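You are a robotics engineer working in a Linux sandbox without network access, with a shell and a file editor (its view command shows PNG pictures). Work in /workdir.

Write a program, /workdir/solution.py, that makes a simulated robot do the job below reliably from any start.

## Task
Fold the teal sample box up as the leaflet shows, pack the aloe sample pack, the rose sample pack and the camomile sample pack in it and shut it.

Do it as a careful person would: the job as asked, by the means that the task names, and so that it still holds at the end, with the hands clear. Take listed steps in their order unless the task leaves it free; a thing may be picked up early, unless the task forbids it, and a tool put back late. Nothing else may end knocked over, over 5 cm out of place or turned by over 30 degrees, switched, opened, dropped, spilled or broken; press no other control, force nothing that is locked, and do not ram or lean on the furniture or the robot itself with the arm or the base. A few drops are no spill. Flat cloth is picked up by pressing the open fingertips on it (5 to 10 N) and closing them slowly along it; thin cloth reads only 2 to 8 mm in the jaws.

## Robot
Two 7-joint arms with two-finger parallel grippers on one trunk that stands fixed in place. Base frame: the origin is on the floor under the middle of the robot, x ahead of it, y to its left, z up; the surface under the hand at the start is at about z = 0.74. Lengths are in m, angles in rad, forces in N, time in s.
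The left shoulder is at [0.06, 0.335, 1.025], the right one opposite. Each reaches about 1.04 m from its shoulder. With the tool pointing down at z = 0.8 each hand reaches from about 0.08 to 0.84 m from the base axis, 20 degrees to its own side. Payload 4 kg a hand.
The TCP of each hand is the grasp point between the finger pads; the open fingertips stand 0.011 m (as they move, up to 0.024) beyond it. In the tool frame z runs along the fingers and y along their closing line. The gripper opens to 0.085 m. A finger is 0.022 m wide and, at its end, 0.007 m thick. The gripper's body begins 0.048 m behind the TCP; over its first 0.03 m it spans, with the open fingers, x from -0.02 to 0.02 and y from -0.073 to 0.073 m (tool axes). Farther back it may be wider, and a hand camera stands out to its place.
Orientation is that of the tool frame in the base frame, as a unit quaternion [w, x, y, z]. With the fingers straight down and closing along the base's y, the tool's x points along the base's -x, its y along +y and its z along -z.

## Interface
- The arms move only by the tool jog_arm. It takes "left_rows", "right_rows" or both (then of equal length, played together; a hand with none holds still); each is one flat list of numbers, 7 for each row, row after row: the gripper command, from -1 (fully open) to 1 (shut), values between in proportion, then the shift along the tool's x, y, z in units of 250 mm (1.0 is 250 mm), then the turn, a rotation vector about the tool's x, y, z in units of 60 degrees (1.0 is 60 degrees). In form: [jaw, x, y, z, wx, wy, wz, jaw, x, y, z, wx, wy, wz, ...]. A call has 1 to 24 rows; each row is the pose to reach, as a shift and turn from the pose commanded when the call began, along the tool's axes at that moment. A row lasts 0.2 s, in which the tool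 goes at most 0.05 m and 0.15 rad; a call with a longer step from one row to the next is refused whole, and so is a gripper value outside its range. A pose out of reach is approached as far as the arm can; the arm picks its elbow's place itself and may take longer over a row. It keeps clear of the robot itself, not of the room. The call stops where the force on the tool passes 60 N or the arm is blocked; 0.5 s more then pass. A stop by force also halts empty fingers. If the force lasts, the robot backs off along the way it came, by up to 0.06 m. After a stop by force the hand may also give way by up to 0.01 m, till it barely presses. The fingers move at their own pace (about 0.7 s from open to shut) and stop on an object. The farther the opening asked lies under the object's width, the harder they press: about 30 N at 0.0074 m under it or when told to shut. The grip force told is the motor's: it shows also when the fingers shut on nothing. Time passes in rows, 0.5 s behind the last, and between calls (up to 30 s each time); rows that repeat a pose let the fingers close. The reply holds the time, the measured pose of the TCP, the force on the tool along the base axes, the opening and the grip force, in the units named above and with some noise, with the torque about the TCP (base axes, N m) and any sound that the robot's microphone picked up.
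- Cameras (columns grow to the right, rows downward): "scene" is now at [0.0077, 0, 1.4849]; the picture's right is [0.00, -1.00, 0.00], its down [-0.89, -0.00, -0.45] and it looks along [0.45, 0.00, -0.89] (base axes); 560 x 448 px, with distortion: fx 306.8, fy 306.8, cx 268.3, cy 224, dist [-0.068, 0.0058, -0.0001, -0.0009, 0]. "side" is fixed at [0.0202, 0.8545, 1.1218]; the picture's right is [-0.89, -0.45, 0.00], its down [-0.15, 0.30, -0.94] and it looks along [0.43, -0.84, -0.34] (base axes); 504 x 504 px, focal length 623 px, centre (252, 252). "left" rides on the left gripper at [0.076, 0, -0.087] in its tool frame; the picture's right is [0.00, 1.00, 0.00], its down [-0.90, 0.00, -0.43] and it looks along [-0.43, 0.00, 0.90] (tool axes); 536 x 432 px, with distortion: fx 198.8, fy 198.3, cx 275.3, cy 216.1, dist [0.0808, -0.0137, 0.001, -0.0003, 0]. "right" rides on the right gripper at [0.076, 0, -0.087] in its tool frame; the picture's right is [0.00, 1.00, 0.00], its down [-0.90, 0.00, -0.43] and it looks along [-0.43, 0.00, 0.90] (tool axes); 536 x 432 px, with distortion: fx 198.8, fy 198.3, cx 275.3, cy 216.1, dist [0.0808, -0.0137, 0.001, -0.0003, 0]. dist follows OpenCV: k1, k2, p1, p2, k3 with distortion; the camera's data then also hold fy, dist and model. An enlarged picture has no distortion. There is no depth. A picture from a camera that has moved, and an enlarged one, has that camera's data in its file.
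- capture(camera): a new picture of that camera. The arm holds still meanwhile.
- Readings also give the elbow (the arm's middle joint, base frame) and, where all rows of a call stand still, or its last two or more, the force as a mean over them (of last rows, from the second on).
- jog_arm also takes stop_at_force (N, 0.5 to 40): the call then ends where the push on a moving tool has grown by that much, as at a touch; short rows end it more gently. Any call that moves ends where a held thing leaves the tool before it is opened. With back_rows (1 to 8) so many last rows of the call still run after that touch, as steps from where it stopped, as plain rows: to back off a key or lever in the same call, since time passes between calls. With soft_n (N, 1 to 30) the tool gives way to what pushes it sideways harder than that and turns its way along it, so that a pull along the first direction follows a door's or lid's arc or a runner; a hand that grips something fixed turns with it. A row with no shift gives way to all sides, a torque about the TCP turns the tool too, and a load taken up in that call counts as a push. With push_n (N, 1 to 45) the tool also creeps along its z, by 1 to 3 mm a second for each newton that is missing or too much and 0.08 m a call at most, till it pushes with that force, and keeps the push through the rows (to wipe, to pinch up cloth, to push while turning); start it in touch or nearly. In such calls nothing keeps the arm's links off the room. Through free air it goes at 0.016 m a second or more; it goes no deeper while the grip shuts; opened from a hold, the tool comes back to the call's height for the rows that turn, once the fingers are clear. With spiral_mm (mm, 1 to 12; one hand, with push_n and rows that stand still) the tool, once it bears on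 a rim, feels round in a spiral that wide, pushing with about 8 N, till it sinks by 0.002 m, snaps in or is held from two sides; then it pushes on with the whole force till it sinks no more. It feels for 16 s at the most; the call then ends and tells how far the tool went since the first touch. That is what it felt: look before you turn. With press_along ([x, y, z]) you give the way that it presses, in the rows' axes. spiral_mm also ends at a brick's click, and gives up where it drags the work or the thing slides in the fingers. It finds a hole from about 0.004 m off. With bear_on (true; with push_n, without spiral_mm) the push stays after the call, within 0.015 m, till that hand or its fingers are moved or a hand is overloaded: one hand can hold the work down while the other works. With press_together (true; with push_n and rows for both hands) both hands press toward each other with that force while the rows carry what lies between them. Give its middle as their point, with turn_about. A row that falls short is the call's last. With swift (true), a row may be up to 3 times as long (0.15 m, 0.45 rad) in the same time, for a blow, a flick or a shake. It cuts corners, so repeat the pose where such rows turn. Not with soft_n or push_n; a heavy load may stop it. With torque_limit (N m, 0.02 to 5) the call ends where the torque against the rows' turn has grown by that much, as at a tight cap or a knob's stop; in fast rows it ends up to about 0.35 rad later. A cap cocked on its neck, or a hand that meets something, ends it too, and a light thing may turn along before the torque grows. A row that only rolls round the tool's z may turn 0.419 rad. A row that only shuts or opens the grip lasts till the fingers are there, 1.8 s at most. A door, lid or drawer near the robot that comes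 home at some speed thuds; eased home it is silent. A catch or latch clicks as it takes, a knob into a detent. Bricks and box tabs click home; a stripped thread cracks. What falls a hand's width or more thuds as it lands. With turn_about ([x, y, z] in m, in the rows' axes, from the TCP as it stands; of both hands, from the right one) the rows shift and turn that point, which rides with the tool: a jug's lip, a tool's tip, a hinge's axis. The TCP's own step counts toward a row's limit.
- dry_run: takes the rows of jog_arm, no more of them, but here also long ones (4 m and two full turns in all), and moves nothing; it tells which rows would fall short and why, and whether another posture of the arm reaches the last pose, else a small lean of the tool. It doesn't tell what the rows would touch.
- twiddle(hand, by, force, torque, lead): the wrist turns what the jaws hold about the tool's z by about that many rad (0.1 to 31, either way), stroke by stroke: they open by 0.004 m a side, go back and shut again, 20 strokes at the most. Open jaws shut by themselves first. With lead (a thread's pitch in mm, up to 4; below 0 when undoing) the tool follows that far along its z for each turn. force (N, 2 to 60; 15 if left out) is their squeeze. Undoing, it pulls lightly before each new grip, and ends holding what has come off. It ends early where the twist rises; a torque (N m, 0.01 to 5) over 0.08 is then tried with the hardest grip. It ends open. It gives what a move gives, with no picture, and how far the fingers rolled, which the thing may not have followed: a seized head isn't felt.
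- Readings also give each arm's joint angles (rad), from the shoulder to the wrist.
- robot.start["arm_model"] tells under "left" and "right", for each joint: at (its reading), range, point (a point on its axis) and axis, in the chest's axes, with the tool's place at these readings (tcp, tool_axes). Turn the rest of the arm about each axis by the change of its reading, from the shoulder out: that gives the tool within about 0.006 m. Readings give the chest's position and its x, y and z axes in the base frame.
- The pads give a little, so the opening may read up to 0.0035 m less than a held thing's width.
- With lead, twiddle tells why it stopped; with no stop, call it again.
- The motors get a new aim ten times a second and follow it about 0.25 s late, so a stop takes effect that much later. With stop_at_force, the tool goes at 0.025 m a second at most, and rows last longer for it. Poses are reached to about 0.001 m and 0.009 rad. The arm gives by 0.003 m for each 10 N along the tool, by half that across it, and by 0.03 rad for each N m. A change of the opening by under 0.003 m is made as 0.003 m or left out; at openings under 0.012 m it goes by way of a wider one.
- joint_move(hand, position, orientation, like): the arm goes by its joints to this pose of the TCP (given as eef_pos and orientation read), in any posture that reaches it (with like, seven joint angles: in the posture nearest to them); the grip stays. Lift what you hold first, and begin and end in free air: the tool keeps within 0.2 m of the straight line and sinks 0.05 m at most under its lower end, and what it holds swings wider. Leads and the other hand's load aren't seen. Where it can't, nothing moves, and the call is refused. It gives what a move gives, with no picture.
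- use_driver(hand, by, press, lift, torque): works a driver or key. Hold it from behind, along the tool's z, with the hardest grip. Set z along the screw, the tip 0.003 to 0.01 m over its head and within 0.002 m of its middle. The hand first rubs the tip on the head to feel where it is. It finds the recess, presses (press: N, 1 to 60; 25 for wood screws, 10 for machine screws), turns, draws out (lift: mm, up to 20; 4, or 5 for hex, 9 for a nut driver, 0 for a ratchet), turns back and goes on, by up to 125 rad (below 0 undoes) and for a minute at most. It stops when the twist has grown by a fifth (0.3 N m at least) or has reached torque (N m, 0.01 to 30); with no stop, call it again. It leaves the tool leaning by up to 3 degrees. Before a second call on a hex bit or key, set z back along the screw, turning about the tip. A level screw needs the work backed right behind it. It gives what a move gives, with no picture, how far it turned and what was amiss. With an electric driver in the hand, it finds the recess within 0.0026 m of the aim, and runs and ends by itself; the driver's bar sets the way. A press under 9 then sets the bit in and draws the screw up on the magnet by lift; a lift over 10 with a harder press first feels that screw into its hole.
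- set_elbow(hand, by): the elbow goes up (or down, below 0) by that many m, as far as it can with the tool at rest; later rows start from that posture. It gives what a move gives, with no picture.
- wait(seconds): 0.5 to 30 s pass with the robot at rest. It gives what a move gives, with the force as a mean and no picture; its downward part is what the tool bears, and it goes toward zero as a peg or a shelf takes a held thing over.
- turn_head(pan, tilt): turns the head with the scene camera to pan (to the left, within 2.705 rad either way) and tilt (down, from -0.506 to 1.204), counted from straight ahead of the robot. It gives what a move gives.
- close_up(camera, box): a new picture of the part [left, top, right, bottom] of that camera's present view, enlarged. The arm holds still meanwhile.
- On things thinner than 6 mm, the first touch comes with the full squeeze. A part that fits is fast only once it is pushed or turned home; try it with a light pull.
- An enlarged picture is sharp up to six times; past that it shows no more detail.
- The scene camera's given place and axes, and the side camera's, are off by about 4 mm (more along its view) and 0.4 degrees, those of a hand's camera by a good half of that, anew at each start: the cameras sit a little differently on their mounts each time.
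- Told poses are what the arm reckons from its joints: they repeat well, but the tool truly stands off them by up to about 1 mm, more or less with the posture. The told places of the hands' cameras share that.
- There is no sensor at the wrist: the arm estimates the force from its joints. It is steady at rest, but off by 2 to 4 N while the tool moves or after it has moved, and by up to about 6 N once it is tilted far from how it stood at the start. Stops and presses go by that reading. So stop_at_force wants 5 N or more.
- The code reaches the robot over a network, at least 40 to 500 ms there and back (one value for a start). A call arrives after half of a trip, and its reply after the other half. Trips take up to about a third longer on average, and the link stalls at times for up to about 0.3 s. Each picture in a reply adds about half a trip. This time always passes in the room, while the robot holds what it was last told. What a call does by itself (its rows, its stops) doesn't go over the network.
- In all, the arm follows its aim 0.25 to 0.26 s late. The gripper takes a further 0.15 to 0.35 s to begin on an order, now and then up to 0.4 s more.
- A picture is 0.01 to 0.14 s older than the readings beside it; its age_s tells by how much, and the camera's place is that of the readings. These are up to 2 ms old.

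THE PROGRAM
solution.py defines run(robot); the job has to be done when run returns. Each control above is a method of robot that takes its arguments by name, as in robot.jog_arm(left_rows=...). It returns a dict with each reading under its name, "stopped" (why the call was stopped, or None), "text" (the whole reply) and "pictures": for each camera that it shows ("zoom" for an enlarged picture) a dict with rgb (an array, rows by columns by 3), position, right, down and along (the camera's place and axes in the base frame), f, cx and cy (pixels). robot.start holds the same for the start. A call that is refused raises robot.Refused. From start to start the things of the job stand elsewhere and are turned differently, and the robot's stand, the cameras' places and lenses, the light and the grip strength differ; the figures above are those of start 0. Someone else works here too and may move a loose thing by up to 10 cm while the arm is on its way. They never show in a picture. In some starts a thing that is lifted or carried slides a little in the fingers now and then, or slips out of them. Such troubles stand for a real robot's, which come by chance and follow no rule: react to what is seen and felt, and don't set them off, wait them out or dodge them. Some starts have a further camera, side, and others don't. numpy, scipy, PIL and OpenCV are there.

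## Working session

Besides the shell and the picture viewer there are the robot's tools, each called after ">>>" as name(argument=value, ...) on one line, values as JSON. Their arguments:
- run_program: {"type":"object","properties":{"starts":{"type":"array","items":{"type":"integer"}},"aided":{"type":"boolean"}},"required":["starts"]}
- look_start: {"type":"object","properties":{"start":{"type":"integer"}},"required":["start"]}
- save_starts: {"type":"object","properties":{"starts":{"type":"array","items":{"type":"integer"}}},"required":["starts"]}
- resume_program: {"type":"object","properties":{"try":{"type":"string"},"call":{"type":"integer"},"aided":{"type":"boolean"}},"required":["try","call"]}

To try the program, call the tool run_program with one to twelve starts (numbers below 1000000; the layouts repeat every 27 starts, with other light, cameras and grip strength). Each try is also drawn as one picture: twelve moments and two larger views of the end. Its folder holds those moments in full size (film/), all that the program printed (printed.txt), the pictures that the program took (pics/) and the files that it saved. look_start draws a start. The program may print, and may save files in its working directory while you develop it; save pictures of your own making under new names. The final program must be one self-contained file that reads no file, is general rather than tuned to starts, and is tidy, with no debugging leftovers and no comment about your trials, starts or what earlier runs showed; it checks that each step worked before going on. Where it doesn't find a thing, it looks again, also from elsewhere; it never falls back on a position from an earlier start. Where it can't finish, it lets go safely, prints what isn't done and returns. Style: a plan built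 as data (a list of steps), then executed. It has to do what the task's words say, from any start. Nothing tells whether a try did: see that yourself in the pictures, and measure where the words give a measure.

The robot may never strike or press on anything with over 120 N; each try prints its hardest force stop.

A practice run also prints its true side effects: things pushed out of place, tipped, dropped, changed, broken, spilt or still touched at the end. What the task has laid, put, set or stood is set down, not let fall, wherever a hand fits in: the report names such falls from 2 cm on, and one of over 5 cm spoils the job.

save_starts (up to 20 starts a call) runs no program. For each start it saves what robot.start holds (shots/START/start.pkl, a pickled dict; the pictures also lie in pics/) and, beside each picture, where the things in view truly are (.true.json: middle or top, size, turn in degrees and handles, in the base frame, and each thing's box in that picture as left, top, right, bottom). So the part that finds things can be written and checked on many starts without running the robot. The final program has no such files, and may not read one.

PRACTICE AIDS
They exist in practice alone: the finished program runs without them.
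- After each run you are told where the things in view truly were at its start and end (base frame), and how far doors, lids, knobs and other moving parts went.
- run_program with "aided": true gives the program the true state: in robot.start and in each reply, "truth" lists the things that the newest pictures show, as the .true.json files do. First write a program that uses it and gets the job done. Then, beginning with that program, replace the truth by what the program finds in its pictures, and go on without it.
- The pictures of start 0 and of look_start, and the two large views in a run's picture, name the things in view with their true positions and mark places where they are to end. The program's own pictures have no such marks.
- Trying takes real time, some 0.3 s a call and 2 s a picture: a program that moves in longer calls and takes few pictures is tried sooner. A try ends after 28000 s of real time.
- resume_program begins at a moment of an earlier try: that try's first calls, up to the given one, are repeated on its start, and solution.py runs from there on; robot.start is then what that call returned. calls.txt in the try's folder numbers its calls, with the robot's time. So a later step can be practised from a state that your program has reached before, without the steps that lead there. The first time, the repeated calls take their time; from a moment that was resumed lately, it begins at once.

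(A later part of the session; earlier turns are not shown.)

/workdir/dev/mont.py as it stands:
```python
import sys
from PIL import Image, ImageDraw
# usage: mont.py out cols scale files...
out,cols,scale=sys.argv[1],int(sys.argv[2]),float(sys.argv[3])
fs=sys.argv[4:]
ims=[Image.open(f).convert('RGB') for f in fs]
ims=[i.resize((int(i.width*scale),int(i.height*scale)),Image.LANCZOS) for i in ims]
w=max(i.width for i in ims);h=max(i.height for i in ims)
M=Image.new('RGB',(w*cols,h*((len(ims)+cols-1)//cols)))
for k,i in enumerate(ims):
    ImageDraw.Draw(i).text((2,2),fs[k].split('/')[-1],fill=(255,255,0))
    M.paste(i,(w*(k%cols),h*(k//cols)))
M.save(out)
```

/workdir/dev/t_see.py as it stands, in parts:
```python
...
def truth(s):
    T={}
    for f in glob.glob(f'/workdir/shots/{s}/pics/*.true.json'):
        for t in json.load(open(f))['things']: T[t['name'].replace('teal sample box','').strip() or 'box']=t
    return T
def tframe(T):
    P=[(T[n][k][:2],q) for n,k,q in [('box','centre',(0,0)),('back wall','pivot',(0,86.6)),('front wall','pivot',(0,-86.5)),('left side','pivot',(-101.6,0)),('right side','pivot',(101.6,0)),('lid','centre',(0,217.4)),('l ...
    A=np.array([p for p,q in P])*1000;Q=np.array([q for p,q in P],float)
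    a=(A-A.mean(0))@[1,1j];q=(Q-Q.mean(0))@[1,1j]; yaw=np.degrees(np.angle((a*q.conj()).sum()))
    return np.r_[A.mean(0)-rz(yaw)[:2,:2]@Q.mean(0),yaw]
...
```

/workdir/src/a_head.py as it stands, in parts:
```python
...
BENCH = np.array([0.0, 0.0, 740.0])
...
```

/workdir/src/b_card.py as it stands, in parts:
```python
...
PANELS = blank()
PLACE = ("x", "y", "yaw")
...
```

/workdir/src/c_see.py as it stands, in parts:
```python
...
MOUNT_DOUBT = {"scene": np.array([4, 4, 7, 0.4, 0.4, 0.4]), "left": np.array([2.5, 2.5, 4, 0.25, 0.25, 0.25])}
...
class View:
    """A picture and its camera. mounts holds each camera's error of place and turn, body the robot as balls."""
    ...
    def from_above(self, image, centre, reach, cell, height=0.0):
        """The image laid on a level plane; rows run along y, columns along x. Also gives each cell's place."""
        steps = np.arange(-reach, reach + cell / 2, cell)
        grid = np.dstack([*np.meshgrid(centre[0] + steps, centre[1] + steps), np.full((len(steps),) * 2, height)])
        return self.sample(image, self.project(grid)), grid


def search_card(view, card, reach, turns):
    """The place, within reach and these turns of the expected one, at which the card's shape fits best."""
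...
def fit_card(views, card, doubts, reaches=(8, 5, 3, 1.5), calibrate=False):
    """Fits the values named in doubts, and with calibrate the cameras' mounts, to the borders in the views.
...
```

>>> run_program(starts=[24,0,3,6,13,17], aided=true)

```text
start 24: the program ran to its end; ended at 44 s after 17 calls; force stops 0; side effects: none; picture: runs/032_start24/film.png
truly, at the start (base frame, m): teal sample box middle [0.353, 0.048, 0.741], turned -26.0 degrees; aloe sample pack middle [0.264, -0.233, 0.752], turned -111.0 degrees; teal sample box inside top [0.354, 0.05, 0.743], turned -26.0 degrees; rose sample pack middle [0.405, -0.225, 0.752], turned -88.0 degrees; camomile sample pack middle [0.534, -0.215, 0.752], turned -108.0 degrees; sample box leaflet middle [0.718, 0.127, 0.873], turned -100.0 degrees; teal sample box right back ear middle [0.514, 0.094, 0.741], turned to 0.0 degrees (shut 90.0, open 0.0); teal sample box right side middle [0.467, -0.006, 0.741], turned to 0.0 degrees (shut 90.0, open 0.0); teal sample box right lid wing middle [0.553, 0.197, 0.741], turned to 0.0 degrees (shut 90.0, open 0.0); teal sample box back wall middle [0.401, 0.148, 0.741], turned to -0.0 degrees (shut 90.0, open 0.0); teal sample box lid middle [0.447, 0.244, 0.741], turned to 0.0 degrees (shut 90.0, open 0.0); teal sample box right front ear middle [0.418, -0.108, 0.741], turned to -0.0 degrees (shut 90.0, open 0.0); teal sample box front wall middle [0.305, -0.052, 0.741], turned to -0.0 degrees (shut 90.0, open 0.0); teal sample box lid flap middle [0.49, 0.336, 0.741], turned to 0.0 degrees (shut 90.0, open 0.0); teal sample box left back ear middle [0.287, 0.202, 0.741], turned to 0.0 degrees (shut 90.0, open 0.0); teal sample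 box wall top middle [0.293, -0.078, 0.741], turned to -0.0 degrees (shut 90.0, open 0.0)
truly, at the end (base frame, m): teal sample box middle [0.353, 0.048, 0.741], turned -26.0 degrees; aloe sample pack middle [0.264, -0.233, 0.752], turned -111.0 degrees; teal sample box inside top [0.354, 0.05, 0.743], turned -26.0 degrees; rose sample pack middle [0.405, -0.225, 0.752], turned -88.0 degrees; camomile sample pack middle [0.534, -0.215, 0.752], turned -108.0 degrees; teal sample box inner wall middle [0.281, -0.102, 0.741], turned to -0.0 degrees (shut 90.0, open 0.0); teal sample box left front ear middle [0.191, 0.001, 0.741], turned to -0.0 degrees (shut 90.0, open 0.0); teal sample box wall top middle [0.293, -0.078, 0.741], turned to -0.0 degrees (shut 90.0, open 0.0); teal sample box front wall middle [0.305, -0.052, 0.741], turned to -0.0 degrees (shut 90.0, open 0.0); teal sample box left lid wing middle [0.343, 0.297, 0.741], turned to 0.0 degrees (shut 90.0, open 0.0); teal sample box left side middle [0.239, 0.102, 0.741], turned to 0.0 degrees (shut 90.0, open 0.0); teal sample box lid flap middle [0.49, 0.336, 0.741], turned to 0.0 degrees (shut 90.0, open 0.0); teal sample box right front ear middle [0.418, -0.108, 0.741], turned to -0.0 degrees (shut 90.0, open 0.0); teal sample box lid middle [0.447, 0.244, 0.741], turned to 0.0 degrees (shut 90.0, open 0.0); teal sample box left back ear middle [0.287, 0.202, 0.741], turned to 0.0 degrees (shut 90.0, open 0.0); teal sample box right side middle [0.467, -0.006, 0.741], turned to 0.0 degrees (shut 90.0, open 0.0)
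truly, parts that move: teal sample box right back ear turns from 90 (shut) to 0 (open) degrees: 0 at the start, 0 to 0 on the way, 0 at the end; teal sample box right side turns from 90 (shut) to 0 (open) degrees: 0 at the start, 0 to 0 on the way, 0 at the end; teal sample box right lid wing turns from 90 (shut) to 0 (open) degrees: 0 at the start, 0 to 0 on the way, 0 at the end; teal sample box back wall turns from 90 (shut) to 0 (open) degrees: -0 at the start, -0 to -0 on the way, -0 at the end; teal sample box lid turns from 90 (shut) to 0 (open) degrees: 0 at the start, 0 to 0 on the way, 0 at the end; teal sample box right front ear turns from 90 (shut) to 0 (open) degrees: -0 at the start, -0 to -0 on the way, -0 at the end; teal sample box front wall turns from 90 (shut) to 0 (open) degrees: -0 at the start, -0 to -0 on the way, -0 at the end; teal sample box lid flap turns from 90 (shut) to 0 (open) degrees: 0 at the start, 0 to 0 on the way, 0 at the end
right [ 0.1  0.  -0.2] [ 0.04 -0.11  0.03] [-0.927, 0.307, -1.452, 1.946, 0.33, 1.176, 0.138] 11.7
left [0.  0.1 0.3] [-0.18 -0.14 -0.21] [-0.623, 0.398, -1.093, 2.025, 0.431, 0.969, 1.147] 16.8

start 0: the program ran to its end; ended at 40 s after 17 calls; force stops 0; side effects: none; picture: runs/032_start0/film.png
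truly, at the start (base frame, m): teal sample box middle [0.426, 0.095, 0.741], turned 8.0 degrees; aloe sample pack middle [0.295, -0.163, 0.752], turned -79.0 degrees; teal sample box inside top [0.425, 0.097, 0.743], turned 8.0 degrees; rose sample pack middle [0.403, -0.243, 0.752], turned -70.0 degrees; camomile sample pack middle [0.51, -0.224, 0.752], turned -65.0 degrees; teal sample box back wall middle [0.411, 0.206, 0.741], turned to -0.0 degrees (shut 90.0, open 0.0); teal sample box right side middle [0.551, 0.112, 0.741], turned to 0.0 degrees (shut 90.0, open 0.0); teal sample box right back ear middle [0.536, 0.222, 0.741], turned to 0.0 degrees (shut 90.0, open 0.0); teal sample box left side middle [0.301, 0.078, 0.741], turned to 0.0 degrees (shut 90.0, open 0.0); teal sample box left back ear middle [0.286, 0.188, 0.741], turned to 0.0 degrees (shut 90.0, open 0.0); teal sample box front wall middle [0.441, -0.015, 0.741], turned to -0.0 degrees (shut 90.0, open 0.0); teal sample box lid middle [0.396, 0.311, 0.741], turned to 0.0 degrees (shut 90.0, open 0.0); teal sample box wall top middle [0.444, -0.043, 0.741], turned to -0.0 degrees (shut 90.0, open 0.0); teal sample box right front ear middle [0.566, 0.001, 0.741], turned to -0.0 degrees (shut 90.0, open 0.0); teal sample box right lid wing middle [0.511, 0.329, 0.741], turned to 0.0 degrees (shut 90.0, open 0.0); sample box leaflet middle [0.71, 0.014, 0.873], turned -99.0 degrees
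truly, at the end (base frame, m): teal sample box middle [0.426, 0.095, 0.741], turned 8.0 degrees; aloe sample pack middle [0.295, -0.163, 0.752], turned -79.0 degrees; teal sample box inside top [0.425, 0.097, 0.743], turned 8.0 degrees; rose sample pack middle [0.403, -0.243, 0.752], turned -70.0 degrees; camomile sample pack middle [0.51, -0.224, 0.752], turned -65.0 degrees; teal sample box left front ear middle [0.316, -0.033, 0.741], turned to -0.0 degrees (shut 90.0, open 0.0); teal sample box lid flap middle [0.383, 0.411, 0.741], turned to 0.0 degrees (shut 90.0, open 0.0); teal sample box left side middle [0.301, 0.078, 0.741], turned to 0.0 degrees (shut 90.0, open 0.0); teal sample box lid middle [0.396, 0.311, 0.741], turned to 0.0 degrees (shut 90.0, open 0.0); teal sample box right lid wing middle [0.511, 0.329, 0.741], turned to 0.0 degrees (shut 90.0, open 0.0); teal sample box front wall middle [0.441, -0.015, 0.741], turned to -0.0 degrees (shut 90.0, open 0.0); teal sample box wall top middle [0.444, -0.043, 0.741], turned to -0.0 degrees (shut 90.0, open 0.0); teal sample box inner wall middle [0.448, -0.07, 0.741], turned to -0.0 degrees (shut 90.0, open 0.0); teal sample box left back ear middle [0.286, 0.188, 0.741], turned to 0.0 degrees (shut 90.0, open 0.0); teal sample box left lid wing middle [0.281, 0.298, 0.741], turned to 0.0 degrees (shut 90.0, open 0.0); pocket wipes pack middle [0.403, 0.725, 0.777], turned 91.0 degrees
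truly, parts that move: teal sample box back wall turns from 90 (shut) to 0 (open) degrees: -0 at the start, -0 to -0 on the way, -0 at the end; teal sample box right side turns from 90 (shut) to 0 (open) degrees: 0 at the start, 0 to 0 on the way, 0 at the end; teal sample box right back ear turns from 90 (shut) to 0 (open) degrees: 0 at the start, 0 to 0 on the way, 0 at the end; teal sample box left side turns from 90 (shut) to 0 (open) degrees: 0 at the start, 0 to 0 on the way, 0 at the end; teal sample box left back ear turns from 90 (shut) to 0 (open) degrees: 0 at the start, 0 to 0 on the way, 0 at the end; teal sample box front wall turns from 90 (shut) to 0 (open) degrees: -0 at the start, -0 to -0 on the way, -0 at the end; teal sample box lid turns from 90 (shut) to 0 (open) degrees: 0 at the start, 0 to 0 on the way, 0 at the end; teal sample box wall top turns from 90 (shut) to 0 (open) degrees: -0 at the start, -0 to -0 on the way, -0 at the end
right [-0.2 -0.2  0.2] [-0.04  0.11 -0.08] [-0.4, 0.396, -0.991, 1.716, 0.351, 1.223, 0.105] 11.0
left [-0.2  0.4 -0.1] [ 0.18  0.14 -0.11] [-0.541, 0.494, -0.871, 1.817, 0.436, 1.038, 1.335] 15.5

start 3: the program crashed; ended at 33 s after 8 calls; force stops 0; side effects: none; picture: runs/032_start3/film.png
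truly, at the start (base frame, m): teal sample box middle [0.511, 0.306, 0.741], turned 25.0 degrees; aloe sample pack middle [0.348, -0.114, 0.752], turned -91.0 degrees; teal sample box inside top [0.51, 0.308, 0.743], turned 25.0 degrees; rose sample pack middle [0.433, -0.08, 0.752], turned -70.0 degrees; camomile sample pack middle [0.597, 0.004, 0.752], turned -125.0 degrees; teal sample box back wall middle [0.464, 0.407, 0.741], turned to -0.0 degrees (shut 90.0, open 0.0); teal sample box right back ear middle [0.579, 0.459, 0.741], turned to 0.0 degrees (shut 90.0, open 0.0); teal sample box left back ear middle [0.35, 0.354, 0.741], turned to 0.0 degrees (shut 90.0, open 0.0); teal sample box lid middle [0.42, 0.503, 0.741], turned to 0.0 degrees (shut 90.0, open 0.0); teal sample box right side middle [0.626, 0.359, 0.741], turned to 0.0 degrees (shut 90.0, open 0.0); teal sample box left side middle [0.396, 0.253, 0.741], turned to 0.0 degrees (shut 90.0, open 0.0); teal sample box left front ear middle [0.444, 0.151, 0.741], turned to -0.0 degrees (shut 90.0, open 0.0); teal sample box right lid wing middle [0.524, 0.555, 0.741], turned to 0.0 degrees (shut 90.0, open 0.0); teal sample box left lid wing middle [0.313, 0.457, 0.741], turned to 0.0 degrees (shut 90.0, open 0.0); teal sample box front wall middle [0.558, 0.205, 0.741], turned to -0.0 degrees (shut 90.0, open 0.0); teal sample box wall top middle [0.569, 0.18, 0.741], turned to -0.0 degrees (shut 90.0, open 0.0)
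truly, at the end (base frame, m): teal sample box middle [0.511, 0.306, 0.741], turned 25.0 degrees; aloe sample pack middle [0.348, -0.114, 0.752], turned -91.0 degrees; teal sample box inside top [0.51, 0.308, 0.743], turned 25.0 degrees; rose sample pack middle [0.433, -0.08, 0.752], turned -70.0 degrees; camomile sample pack middle [0.597, 0.004, 0.752], turned -125.0 degrees; teal sample box right lid wing middle [0.524, 0.555, 0.741], turned to 0.0 degrees (shut 90.0, open 0.0); teal sample box lid middle [0.42, 0.503, 0.741], turned to 0.0 degrees (shut 90.0, open 0.0); teal sample box right back ear middle [0.579, 0.459, 0.741], turned to 0.0 degrees (shut 90.0, open 0.0); teal sample box back wall middle [0.464, 0.407, 0.741], turned to -0.0 degrees (shut 90.0, open 0.0); teal sample box left front ear middle [0.444, 0.151, 0.741], turned to -0.0 degrees (shut 90.0, open 0.0); teal sample box left side middle [0.396, 0.253, 0.741], turned to 0.0 degrees (shut 90.0, open 0.0); teal sample box front wall middle [0.558, 0.205, 0.741], turned to -0.0 degrees (shut 90.0, open 0.0); teal sample box lid flap middle [0.377, 0.595, 0.741], turned to 0.0 degrees (shut 90.0, open 0.0); teal sample box wall top middle [0.569, 0.18, 0.741], turned to -0.0 degrees (shut 90.0, open 0.0); teal sample box inner wall middle [0.581, 0.155, 0.741], turned to -0.0 degrees (shut 90.0, open 0.0); teal sample box left lid wing middle [0.313, 0.457, 0.741], turned to 0.0 degrees (shut 90.0, open 0.0)
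truly, parts that move: teal sample box back wall turns from 90 (shut) to 0 (open) degrees: -0 at the start, -0 to -0 on the way, -0 at the end; teal sample box right back ear turns from 90 (shut) to 0 (open) degrees: 0 at the start, 0 to 0 on the way, 0 at the end; teal sample box left back ear turns from 90 (shut) to 0 (open) degrees: 0 at the start, 0 to 0 on the way, 0 at the end; teal sample box lid turns from 90 (shut) to 0 (open) degrees: 0 at the start, 0 to 0 on the way, 0 at the end; teal sample box right side turns from 90 (shut) to 0 (open) degrees: 0 at the start, 0 to 0 on the way, 0 at the end; teal sample box left side turns from 90 (shut) to 0 (open) degrees: 0 at the start, 0 to 0 on the way, 0 at the end; teal sample box left front ear turns from 90 (shut) to 0 (open) degrees: -0 at the start, -0 to -0 on the way, -0 at the end; teal sample box right lid wing turns from 90 (shut) to 0 (open) degrees: 0 at the start, 0 to 0 on the way, 0 at the end
right [-0.3 -0.5 -0.3] [0.   0.   0.13] [0.377, 0.712, -0.565, 1.072, 0.36, 1.449, -0.084] 9.8
left [-0.7  0.1 -0.3] [0.11 0.23 0.3 ] [-0.728, 0.679, -0.63, 1.408, 0.414, 1.192, 1.876] 23.7
Traceback (most recent call last):
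  File "solution.py", line 530, in run
    c.go(left=[R(x,y+380,190,0)],right=[R(x-60,y+80,190,-45)]); keep(c.capture('right'))
    ~~~~^^^^^^^^^^^^^^^^^^^^^^^^^^^^^^^^^^^^^^^^^^^^^^^^^^^^^^
  File "solution.py", line 481, in go
    raise Failed(reason)
<run_path>.Failed: right hand out of reach, approached as far as the arm can: row 7 (row 7: joint 4 at its end (1 is at the shoulder); short by 0.004 m and 0.017 rad)

start 6: the program ran to its end; ended at 34 s after 17 calls; force stops 0; side effects: none; picture: runs/032_start6/film.png
truly, at the start (base frame, m): teal sample box middle [0.59, 0.086, 0.741], turned -5.0 degrees; aloe sample pack middle [0.447, -0.202, 0.752], turned -97.0 degrees; teal sample box inside top [0.59, 0.087, 0.743], turned -5.0 degrees; rose sample pack middle [0.536, -0.171, 0.752], turned -98.0 degrees; camomile sample pack middle [0.659, -0.203, 0.752], turned -113.0 degrees; teal sample box left side middle [0.464, 0.096, 0.741], turned to 0.0 degrees (shut 90.0, open 0.0); teal sample box left back ear middle [0.473, 0.206, 0.741], turned to 0.0 degrees (shut 90.0, open 0.0); teal sample box back wall middle [0.599, 0.197, 0.741], turned to -0.0 degrees (shut 90.0, open 0.0); teal sample box left front ear middle [0.455, -0.016, 0.741], turned to -0.0 degrees (shut 90.0, open 0.0); teal sample box front wall middle [0.581, -0.025, 0.741], turned to -0.0 degrees (shut 90.0, open 0.0); teal sample box wall top middle [0.578, -0.053, 0.741], turned to -0.0 degrees (shut 90.0, open 0.0); teal sample box left lid wing middle [0.492, 0.315, 0.741], turned to 0.0 degrees (shut 90.0, open 0.0); teal sample box lid middle [0.608, 0.302, 0.741], turned to 0.0 degrees (shut 90.0, open 0.0); teal sample box right side middle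 [0.716, 0.075, 0.741], turned to 0.0 degrees (shut 90.0, open 0.0); teal sample box inner wall middle [0.576, -0.08, 0.741], turned to -0.0 degrees (shut 90.0, open 0.0); teal sample box right back ear middle [0.725, 0.186, 0.741], turned to 0.0 degrees (shut 90.0, open 0.0)
truly, at the end (base frame, m): teal sample box middle [0.59, 0.086, 0.741], turned -5.0 degrees; aloe sample pack middle [0.447, -0.202, 0.752], turned -97.0 degrees; teal sample box inside top [0.59, 0.087, 0.743], turned -5.0 degrees; rose sample pack middle [0.536, -0.171, 0.752], turned -98.0 degrees; camomile sample pack middle [0.659, -0.203, 0.752], turned -113.0 degrees; teal sample box left front ear middle [0.455, -0.016, 0.741], turned to -0.0 degrees (shut 90.0, open 0.0); teal sample box inner wall middle [0.576, -0.08, 0.741], turned to -0.0 degrees (shut 90.0, open 0.0); teal sample box lid flap middle [0.616, 0.403, 0.741], turned to 0.0 degrees (shut 90.0, open 0.0); teal sample box wall top middle [0.578, -0.053, 0.741], turned to -0.0 degrees (shut 90.0, open 0.0); teal sample box front wall middle [0.581, -0.025, 0.741], turned to -0.0 degrees (shut 90.0, open 0.0); teal sample box left side middle [0.464, 0.096, 0.741], turned to 0.0 degrees (shut 90.0, open 0.0); teal sample box lid middle [0.608, 0.302, 0.741], turned to 0.0 degrees (shut 90.0, open 0.0); teal sample box left lid wing middle [0.492, 0.315, 0.741], turned to 0.0 degrees (shut 90.0, open 0.0); teal sample box right lid wing middle [0.724, 0.296, 0.741], turned to 0.0 degrees (shut 90.0, open 0.0); teal sample box left back ear middle [0.473, 0.206, 0.741], turned to 0.0 degrees (shut 90.0, open 0.0); teal sample box right front ear middle [0.706, -0.037, 0.741], turned to -0.0 degrees (shut 90.0, open 0.0)
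truly, parts that move: teal sample box left side turns from 90 (shut) to 0 (open) degrees: 0 at the start, 0 to 0 on the way, 0 at the end; teal sample box left back ear turns from 90 (shut) to 0 (open) degrees: 0 at the start, 0 to 0 on the way, 0 at the end; teal sample box back wall turns from 90 (shut) to 0 (open) degrees: -0 at the start, -0 to -0 on the way, -0 at the end; teal sample box left front ear turns from 90 (shut) to 0 (open) degrees: -0 at the start, -0 to -0 on the way, -0 at the end; teal sample box front wall turns from 90 (shut) to 0 (open) degrees: -0 at the start, -0 to -0 on the way, -0 at the end; teal sample box wall top turns from 90 (shut) to 0 (open) degrees: -0 at the start, -0 to -0 on the way, -0 at the end; teal sample box left lid wing turns from 90 (shut) to 0 (open) degrees: 0 at the start, 0 to 0 on the way, 0 at the end; teal sample box lid turns from 90 (shut) to 0 (open) degrees: 0 at the start, 0 to 0 on the way, 0 at the end
right [-0.1 -0.1  0.2] [-0.11 -0.04  0.03] [-0.084, 0.654, -0.579, 1.18, 0.347, 1.401, 0.33] 9.2
left [ 0.3  0.2 -0.2] [-0.02 -0.16 -0.21] [-0.239, 0.759, -0.597, 1.241, 0.419, 1.258, 1.484] 13.1

start 13: the program ran to its end; ended at 39 s after 17 calls; force stops 0; side effects: none; picture: runs/032_start13/film.png
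truly, at the start (base frame, m): teal sample box middle [0.396, 0.202, 0.741], turned -13.0 degrees; aloe sample pack middle [0.349, -0.113, 0.752], turned -123.0 degrees; teal sample box inside top [0.396, 0.204, 0.743], turned -13.0 degrees; rose sample pack middle [0.454, -0.101, 0.752], turned -98.0 degrees; camomile sample pack middle [0.532, -0.161, 0.752], turned -90.0 degrees; teal sample box right side middle [0.518, 0.173, 0.741], turned to 0.0 degrees (shut 90.0, open 0.0); teal sample box right back ear middle [0.544, 0.28, 0.741], turned to 0.0 degrees (shut 90.0, open 0.0); teal sample box back wall middle [0.422, 0.31, 0.741], turned to -0.0 degrees (shut 90.0, open 0.0); teal sample box inner wall middle [0.357, 0.04, 0.741], turned to -0.0 degrees (shut 90.0, open 0.0); teal sample box right front ear middle [0.492, 0.063, 0.741], turned to -0.0 degrees (shut 90.0, open 0.0); teal sample box wall top middle [0.363, 0.067, 0.741], turned to -0.0 degrees (shut 90.0, open 0.0); sample box leaflet middle [0.766, 0.217, 0.873], turned -90.0 degrees; teal sample box right lid wing middle [0.56, 0.39, 0.741], turned to 0.0 degrees (shut 90.0, open 0.0); teal sample box front wall middle [0.37, 0.094, 0.741], turned to -0.0 degrees (shut 90.0, open 0.0); teal sample box lid middle [0.446, 0.413, 0.741], turned to 0.0 degrees (shut 90.0, open 0.0); teal sample box left side middle [0.273, 0.231, 0.741], turned to 0.0 degrees (shut 90.0, open 0.0)
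truly, at the end (base frame, m): teal sample box middle [0.396, 0.202, 0.741], turned -13.0 degrees; aloe sample pack middle [0.349, -0.113, 0.752], turned -123.0 degrees; teal sample box inside top [0.396, 0.204, 0.743], turned -13.0 degrees; rose sample pack middle [0.454, -0.101, 0.752], turned -98.0 degrees; camomile sample pack middle [0.532, -0.161, 0.752], turned -90.0 degrees; teal sample box left front ear middle [0.247, 0.122, 0.741], turned to -0.0 degrees (shut 90.0, open 0.0); teal sample box inner wall middle [0.357, 0.04, 0.741], turned to -0.0 degrees (shut 90.0, open 0.0); teal sample box wall top middle [0.363, 0.067, 0.741], turned to -0.0 degrees (shut 90.0, open 0.0); teal sample box lid flap middle [0.47, 0.512, 0.741], turned to 0.0 degrees (shut 90.0, open 0.0); teal sample box front wall middle [0.37, 0.094, 0.741], turned to -0.0 degrees (shut 90.0, open 0.0); teal sample box left side middle [0.273, 0.231, 0.741], turned to 0.0 degrees (shut 90.0, open 0.0); teal sample box left lid wing middle [0.334, 0.443, 0.741], turned to 0.0 degrees (shut 90.0, open 0.0); teal sample box lid middle [0.446, 0.413, 0.741], turned to 0.0 degrees (shut 90.0, open 0.0); lavender wipes pack middle [0.39, 0.825, 0.787], turned -92.0 degrees; pocket wipes pack middle [0.453, 0.825, 0.777], turned 91.0 degrees; travel wipes pack middle [0.327, 0.825, 0.776], turned -88.0 degrees
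truly, parts that move: teal sample box right side turns from 90 (shut) to 0 (open) degrees: 0 at the start, 0 to 0 on the way, 0 at the end; teal sample box right back ear turns from 90 (shut) to 0 (open) degrees: 0 at the start, 0 to 0 on the way, 0 at the end; teal sample box back wall turns from 90 (shut) to 0 (open) degrees: -0 at the start, -0 to -0 on the way, -0 at the end; teal sample box inner wall turns from 90 (shut) to 0 (open) degrees: -0 at the start, -0 to -0 on the way, -0 at the end; teal sample box right front ear turns from 90 (shut) to 0 (open) degrees: -0 at the start, -0 to -0 on the way, -0 at the end; teal sample box wall top turns from 90 (shut) to 0 (open) degrees: -0 at the start, -0 to -0 on the way, -0 at the end; teal sample box right lid wing turns from 90 (shut) to 0 (open) degrees: 0 at the start, 0 to 0 on the way, 0 at the end; teal sample box front wall turns from 90 (shut) to 0 (open) degrees: -0 at the start, -0 to -0 on the way, -0 at the end
right [ 0.  -0.2 -0.1] [0.02 0.26 0.18] [-0.035, 0.44, -0.916, 1.639, 0.361, 1.246, -0.166] 10.5
left [-0.6  0.  -0.5] [0.18 0.14 0.05] [-0.887, 0.464, -0.92, 1.88, 0.435, 1.016, 1.613] 14.8

start 17: the program ran to its end; ended at 35 s after 17 calls; force stops 0; side effects: none; picture: runs/032_start17/film.png
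truly, at the start (base frame, m): teal sample box middle [0.357, 0.067, 0.741], turned -1.0 degrees; aloe sample pack middle [0.272, -0.222, 0.752], turned -78.0 degrees; teal sample box inside top [0.357, 0.069, 0.743], turned -1.0 degrees; rose sample pack middle [0.383, -0.219, 0.752], turned -62.0 degrees; camomile sample pack middle [0.525, -0.226, 0.752], turned -106.0 degrees; sample box leaflet middle [0.723, 0.091, 0.873], turned -91.0 degrees; teal sample box right side middle [0.483, 0.065, 0.741], turned to 0.0 degrees (shut 90.0, open 0.0); teal sample box right back ear middle [0.485, 0.176, 0.741], turned to 0.0 degrees (shut 90.0, open 0.0); teal sample box right front ear middle [0.481, -0.047, 0.741], turned to -0.0 degrees (shut 90.0, open 0.0); teal sample box right lid wing middle [0.476, 0.286, 0.741], turned to 0.0 degrees (shut 90.0, open 0.0); teal sample box back wall middle [0.359, 0.179, 0.741], turned to -0.0 degrees (shut 90.0, open 0.0); teal sample box front wall middle [0.355, -0.044, 0.741], turned to -0.0 degrees (shut 90.0, open 0.0); teal sample box lid middle [0.36, 0.285, 0.741], turned to 0.0 degrees (shut 90.0, open 0.0); teal sample box wall top middle [0.355, -0.072, 0.741], turned to -0.0 degrees (shut 90.0, open 0.0); teal sample box inner wall middle [0.355, -0.099, 0.741], turned to -0.0 degrees (shut 90.0, open 0.0); teal sample box left side middle [0.231, 0.069, 0.741], turned to 0.0 degrees (shut 90.0, open 0.0)
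truly, at the end (base frame, m): teal sample box middle [0.357, 0.067, 0.741], turned -1.0 degrees; aloe sample pack middle [0.272, -0.222, 0.752], turned -78.0 degrees; teal sample box inside top [0.357, 0.069, 0.743], turned -1.0 degrees; rose sample pack middle [0.383, -0.219, 0.752], turned -62.0 degrees; camomile sample pack middle [0.525, -0.226, 0.752], turned -106.0 degrees; teal sample box left front ear middle [0.229, -0.043, 0.741], turned to -0.0 degrees (shut 90.0, open 0.0); teal sample box left side middle [0.231, 0.069, 0.741], turned to 0.0 degrees (shut 90.0, open 0.0); teal sample box lid flap middle [0.362, 0.386, 0.741], turned to 0.0 degrees (shut 90.0, open 0.0); teal sample box wall top middle [0.355, -0.072, 0.741], turned to -0.0 degrees (shut 90.0, open 0.0); teal sample box inner wall middle [0.355, -0.099, 0.741], turned to -0.0 degrees (shut 90.0, open 0.0); teal sample box front wall middle [0.355, -0.044, 0.741], turned to -0.0 degrees (shut 90.0, open 0.0); teal sample box lid middle [0.36, 0.285, 0.741], turned to 0.0 degrees (shut 90.0, open 0.0); teal sample box right lid wing middle [0.476, 0.286, 0.741], turned to 0.0 degrees (shut 90.0, open 0.0); teal sample box left lid wing middle [0.244, 0.289, 0.741], turned to 0.0 degrees (shut 90.0, open 0.0); teal sample box left back ear middle [0.233, 0.18, 0.741], turned to 0.0 degrees (shut 90.0, open 0.0); lavender wipes pack middle [0.34, 0.725, 0.787], turned -92.0 degrees
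truly, parts that move: teal sample box right side turns from 90 (shut) to 0 (open) degrees: 0 at the start, 0 to 0 on the way, 0 at the end; teal sample box right back ear turns from 90 (shut) to 0 (open) degrees: 0 at the start, 0 to 0 on the way, 0 at the end; teal sample box right front ear turns from 90 (shut) to 0 (open) degrees: -0 at the start, -0 to -0 on the way, -0 at the end; teal sample box right lid wing turns from 90 (shut) to 0 (open) degrees: 0 at the start, 0 to 0 on the way, 0 at the end; teal sample box back wall turns from 90 (shut) to 0 (open) degrees: -0 at the start, -0 to -0 on the way, -0 at the end; teal sample box front wall turns from 90 (shut) to 0 (open) degrees: -0 at the start, -0 to -0 on the way, -0 at the end; teal sample box lid turns from 90 (shut) to 0 (open) degrees: 0 at the start, 0 to 0 on the way, 0 at the end; teal sample box wall top turns from 90 (shut) to 0 (open) degrees: -0 at the start, -0 to -0 on the way, -0 at the end
right [0.2 0.3 0.1] [-0.15  0.06  0.03] [-0.754, 0.321, -1.337, 1.901, 0.34, 1.189, 0.082] 9.8
left [0.1 0.3 0. ] [-0.27 -0.21  0.14] [-0.661, 0.412, -1.068, 2.002, 0.435, 0.974, 1.21] 14.3
```

```bash
cd /workdir; ls -la --time-style=full-iso runs/03[2-9]*/views.pkl; python3 dev/mont.py pics/m.png 4 0.75 $(ls runs/032*/pics/*.png | tail -8)
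```

```text
-rw-r--r-- 1 agent agent 6458353 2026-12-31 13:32:38.249152233 +0000 runs/032_start0/views.pkl
-rw-r--r-- 1 agent agent 6458353 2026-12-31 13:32:38.269135096 +0000 runs/032_start13/views.pkl
-rw-r--r-- 1 agent agent 6458353 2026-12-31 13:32:47.993135561 +0000 runs/032_start17/views.pkl
-rw-r--r-- 1 agent agent 6458353 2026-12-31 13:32:42.801135313 +0000 runs/032_start24/views.pkl
-rw-r--r-- 1 agent agent 6458353 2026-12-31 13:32:32.569134823 +0000 runs/032_start6/views.pkl
```

View /workdir/pics/m.png

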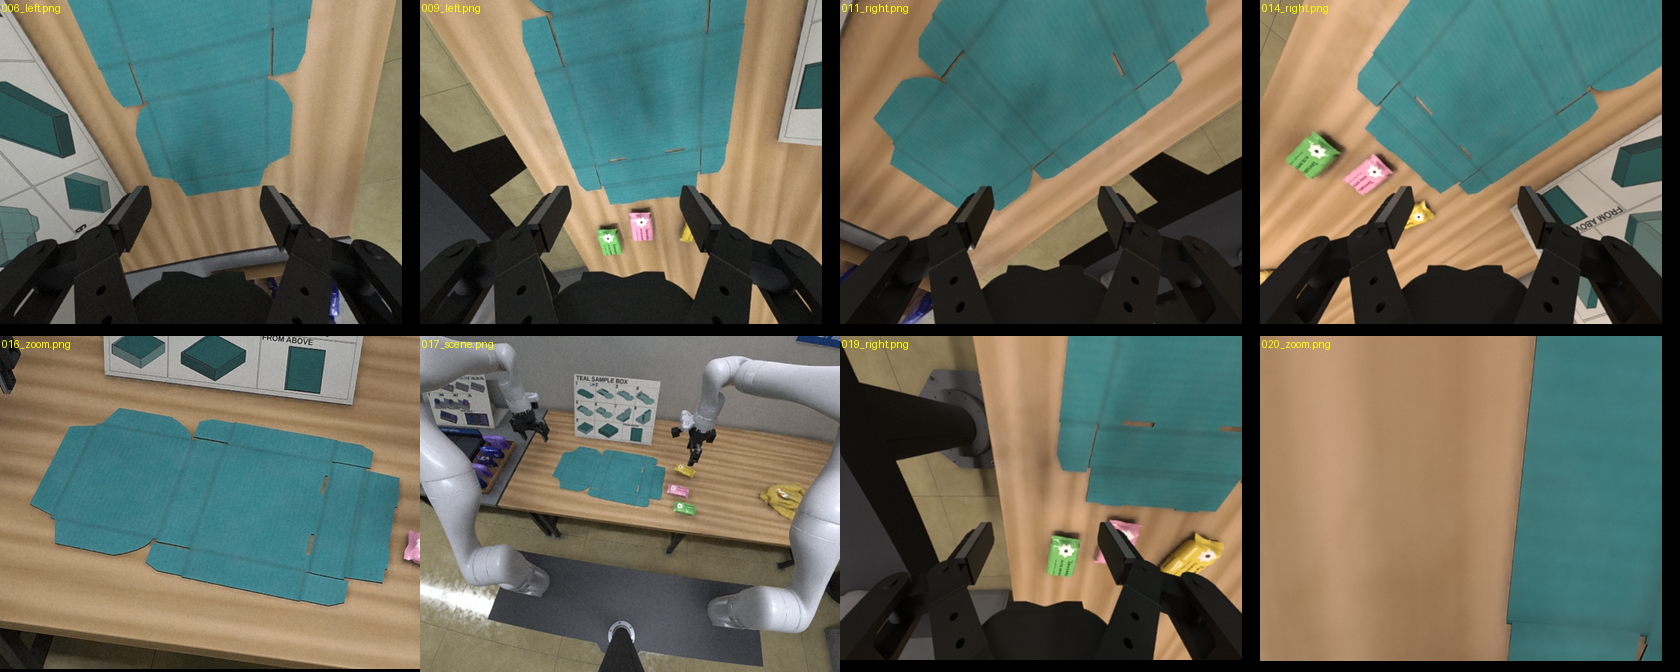

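```bash
cd /workdir && cat > dev/t_cal.py <<'E'
exec(open('/workdir/dev/t_see.py').read().split("if __name")[0])
def load(f):
    mounts={c:np.zeros(6) for c in MOUNT_DOUBT}; V=[]
    for d in pickle.load(open(f,'rb')):
        V.append(View(d['camera'],dict(rgb=d['rgb'],position=(d['position']+BENCH)/1000,right=d['axes'][0],down=d['axes'][1],along=d['axes'][2],f=d['focal'][0],fy=d['focal'][1],cx=d['centre'][0]+.5,cy=d['centre'][1]+.5,dist=d['dist']),mounts,d['body']))
    return V
if __name__=='__main__':
  for s in (24,0,6,13,17):
    V=load(f'/workdir/runs/032_start{s}/views.pkl'); tf=tframe(truth(s))
    for idx in ([1,2,3,4,5],[1,2,5],[3,4,5],[1,4,5]):
        for k in V[0].mounts: V[0].mounts[k]=np.zeros(6)
        card=search_card(V[0],dict.fromkeys(PANELS,0.)|dict(x=480,y=100,yaw=0),300,range(-60,61,2))
        c2,q2=fit_card([V[i] for i in idx],card,dict.fromkeys(PLACE,50),(18,10,5,2),True)
        print(s,idx,np.array([c2[k] for k in PLACE])-tf,round(q2,2),*V[0].mounts.values())
E
python3 dev/t_cal.py; python3 dev/mont.py pics/m.png 3 1 runs/032_start24/pics/0{19,20}*.png runs/032_start17/pics/016_zoom.png; ls runs/032_start24/pics | tail -4
```

```text
24 [1, 2, 3, 4, 5] [-0.77 -0.   -0.14] 0.87 [-2.32  0.92 -9.04 -0.01 -0.29  0.35] [-1.82  0.79  2.78 -0.02  0.21 -0.03] [ 2.16  0.82 -1.14  0.08  0.2  -0.17]
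24 [1, 2, 5] [-0.64 -0.4   0.  ] 0.91 [-1.28  0.84 -9.06 -0.01 -0.23  0.47] [-1.74  0.43  2.67  0.04  0.18  0.02] [0. 0. 0. 0. 0. 0.]
24 [3, 4, 5] [-0.61  0.57  0.03] 0.92 [-1.98  0.82 -9.   -0.02 -0.21  0.5 ] [0. 0. 0. 0. 0. 0.] [ 2.81 -0.06 -1.18  0.24  0.22  0.01]
24 [1, 4, 5] [-1.66 -0.91  0.05] 0.96 [-0.72  1.56 -9.66  0.01 -0.21  0.51] [-1.2  -0.7   1.96  0.14  0.09  0.03] [ 0.42 -0.1  -1.15  0.29  0.14 -0.02]
0 [1, 2, 3, 4, 5] [0.12 0.5  0.04] 0.93 [-2.31  6.17  5.16 -0.39  0.03  0.12] [ 1.23 -0.66 -7.59  0.05 -0.12 -0.07] [ 1.2  -0.84 -0.75 -0.21 -0.05 -0.12]
0 [1, 2, 5] [0.2  0.68 0.09] 0.93 [-2.14  6.07  5.23 -0.39  0.06  0.16] [ 1.42 -0.57 -7.66  0.04 -0.11 -0.03] [0. 0. 0. 0. 0. 0.]
0 [3, 4, 5] [0.11 0.43 0.11] 0.93 [-1.77  6.13  5.16 -0.39  0.07  0.19] [0. 0. 0. 0. 0. 0.] [ 1.17 -0.73 -0.71 -0.22 -0.09 -0.06]
0 [1, 4, 5] [ 2.06 -0.92  0.09] 0.93 [-0.74  4.76  5.97 -0.4   0.03  0.17] [ 0.02 -0.72 -7.52 -0.1  -0.01  0.01] [ 2.49  0.1  -0.33  0.01  0.04 -0.04]
6 [1, 2, 3, 4, 5] [ 1.41 -0.74  0.53] 0.93 [ 2.77 -0.55 -9.33 -0.16  0.16  0.52] [ 0.3   1.29  3.3  -0.15 -0.14  0.28] [-0.34  0.13 -3.55  0.13 -0.3   0.31]
6 [1, 2, 5] [ 0.69 -0.77  0.15] 0.94 [-0.23  0.13 -9.44 -0.16  0.03  0.19] [ 0.03  1.13  3.28 -0.12  0.03 -0.04] [0. 0. 0. 0. 0. 0.]
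6 [3, 4, 5] [ 1.45 -0.88  0.09] 0.94 [-0.54 -0.48 -9.06 -0.17  0.    0.14] [0. 0. 0. 0. 0. 0.] [-0.35  0.01 -3.61  0.13 -0.11 -0.08]
6 [1, 4, 5] [ 0.93 -2.34  0.14] 0.94 [ 0.93  0.05 -9.51 -0.16  0.    0.18] [-0.23 -0.33  2.51 -0.09  0.1  -0.03] [ 0.48  0.64 -3.88  0.16  0.17  0.05]
13 [1, 2, 3, 4, 5] [-0.34  0.45  0.12] 0.95 [-5.2   0.97 -7.3   0.25 -0.39  0.31] [ 0.39  1.11 -1.68 -0.02 -0.14  0.12] [-0.63 -0.5  -1.71  0.07 -0.07  0.16]
13 [1, 2, 5] [-0.42  0.37  0.11] 0.96 [-5.25  1.07 -7.35  0.25 -0.4   0.3 ] [ 0.36  1.19 -1.6  -0.04 -0.14  0.11] [0. 0. 0. 0. 0. 0.]
13 [3, 4, 5] [-0.24  0.53  0.11] 0.94 [-5.33  0.93 -7.24  0.25 -0.4   0.3 ] [0. 0. 0. 0. 0. 0.] [-0.48 -0.53 -1.75  0.08 -0.04  0.14]
13 [1, 4, 5] [ 1.2  -1.86  0.06] 0.96 [-3.28  0.16 -6.81  0.25 -0.43  0.26] [-0.99 -0.1  -2.25 -0.08  0.03  0.09] [-0.45  0.5  -1.35  0.34  0.1   0.1 ]
17 [1, 2, 3, 4, 5] [-0.16 -0.52 -0.1 ] 0.94 [-3.56  8.01 -7.85 -0.22 -0.21 -0.27] [-2.35  2.02  1.72 -0.09 -0.04  0.11] [ 0.19  1.25  0.95 -0.07 -0.01 -0.2 ]
17 [1, 2, 5] [ 0.09 -0.49  0.03] 0.94 [-3.16  7.58 -7.84 -0.21 -0.17 -0.16] [-2.23  1.98  1.71 -0.08 -0.09  0.22] [0. 0. 0. 0. 0. 0.]
17 [3, 4, 5] [-0.13 -0.52  0.18] 0.94 [-2.47  7.83 -7.95 -0.22 -0.11 -0.03] [0. 0. 0. 0. 0. 0.] [ 0.22  1.35  1.01 -0.07 -0.12  0.05]
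17 [1, 4, 5] [ 0.11 -1.62  0.06] 0.94 [-2.03  7.75 -7.91 -0.21 -0.16 -0.13] [-1.58  0.78  1.14 -0.04  0.05  0.28] [ 0.5   1.58  0.9   0.05  0.04 -0.06]
021_right.json
021_right.png
022_zoom.json
022_zoom.pngTraceback (most recent call last):
  File "/workdir/dev/mont.py", line 6, in <module>
    ims=[Image.open(f).convert('RGB') for f in fs]
         ~~~~~~~~~~^^^
    fp = builtins.open(filename, "rb")
FileNotFoundError: [Errno 2] No such file or directory: 'runs/032_start24/pics/020*.png'
```

View /workdir/pics/m.png

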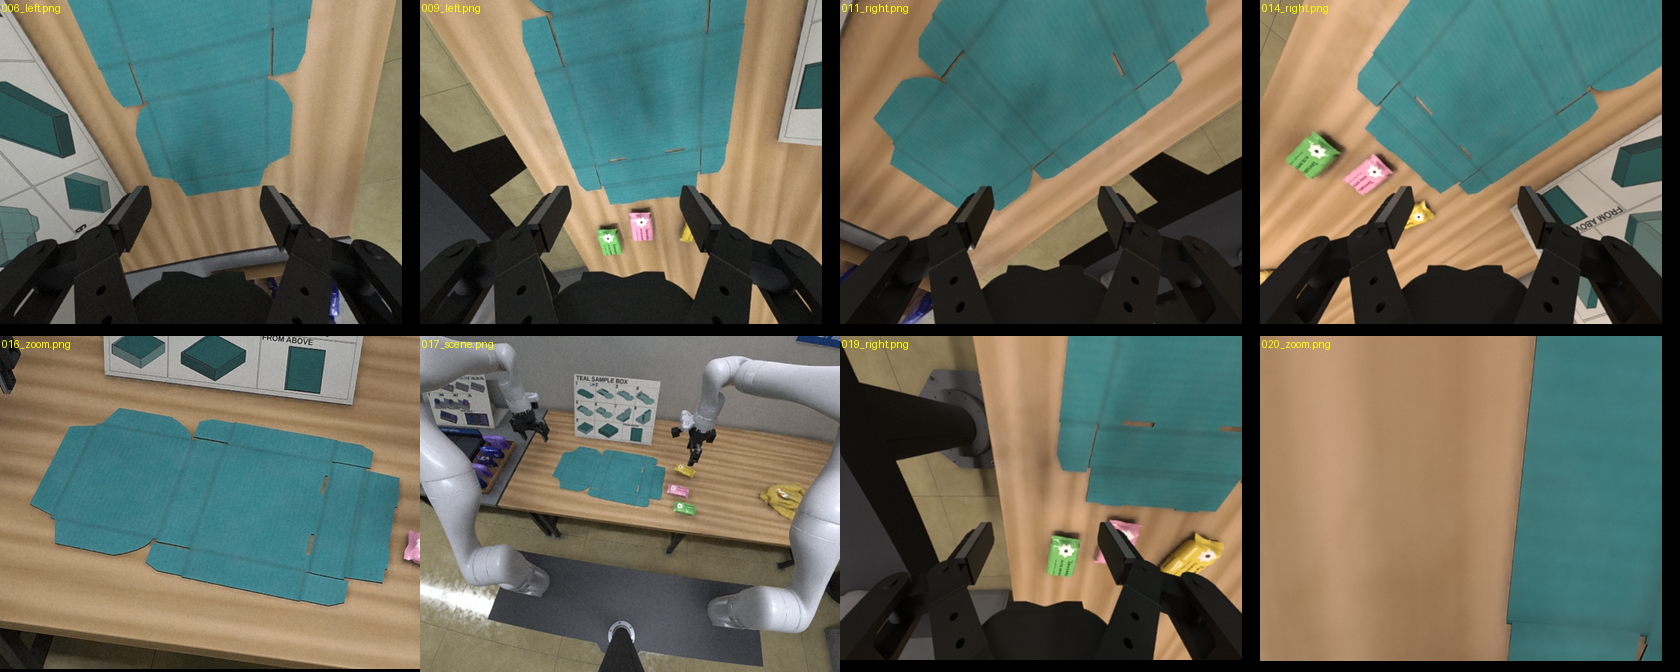

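```bash
cd /workdir && cat > /tmp/a.py <<'E'
exec(open('/workdir/dev/t_cal.py').read().split("\nif __name")[0])
for s in (24,17,0):
    V=load(f'/workdir/runs/032_start{s}/views.pkl')
    card=search_card(V[0],dict.fromkeys(PANELS,0.)|dict(x=480,y=100,yaw=0),300,range(-60,61,2))
    c2,q2=fit_card(V[1:6],card,dict.fromkeys(PLACE,50),(18,10,5,2),True)
    ims=[]
    for v in V[2],V[5],V[6],V[7]:
        im,_=v.from_above(v.rgb,(190,-80),80,0.5); im=im[...,::-1].astype(np.uint8).copy(); im=(255*(im/255)**.5).astype(np.uint8)
        for x in range(120,270,10): cv2.line(im,((x-110)*2,0),((x-110)*2,25 if x%50==0 else 10),(0,0,255))
        ims.append(im)
    cv2.imwrite(f'/tmp/g{s}.png',np.hstack(ims))
E
python3 /tmp/a.py; python3 dev/mont.py pics/m.png 1 1 /tmp/g24.png /tmp/g17.png /tmp/g0.png
```

```text
(no output)
```

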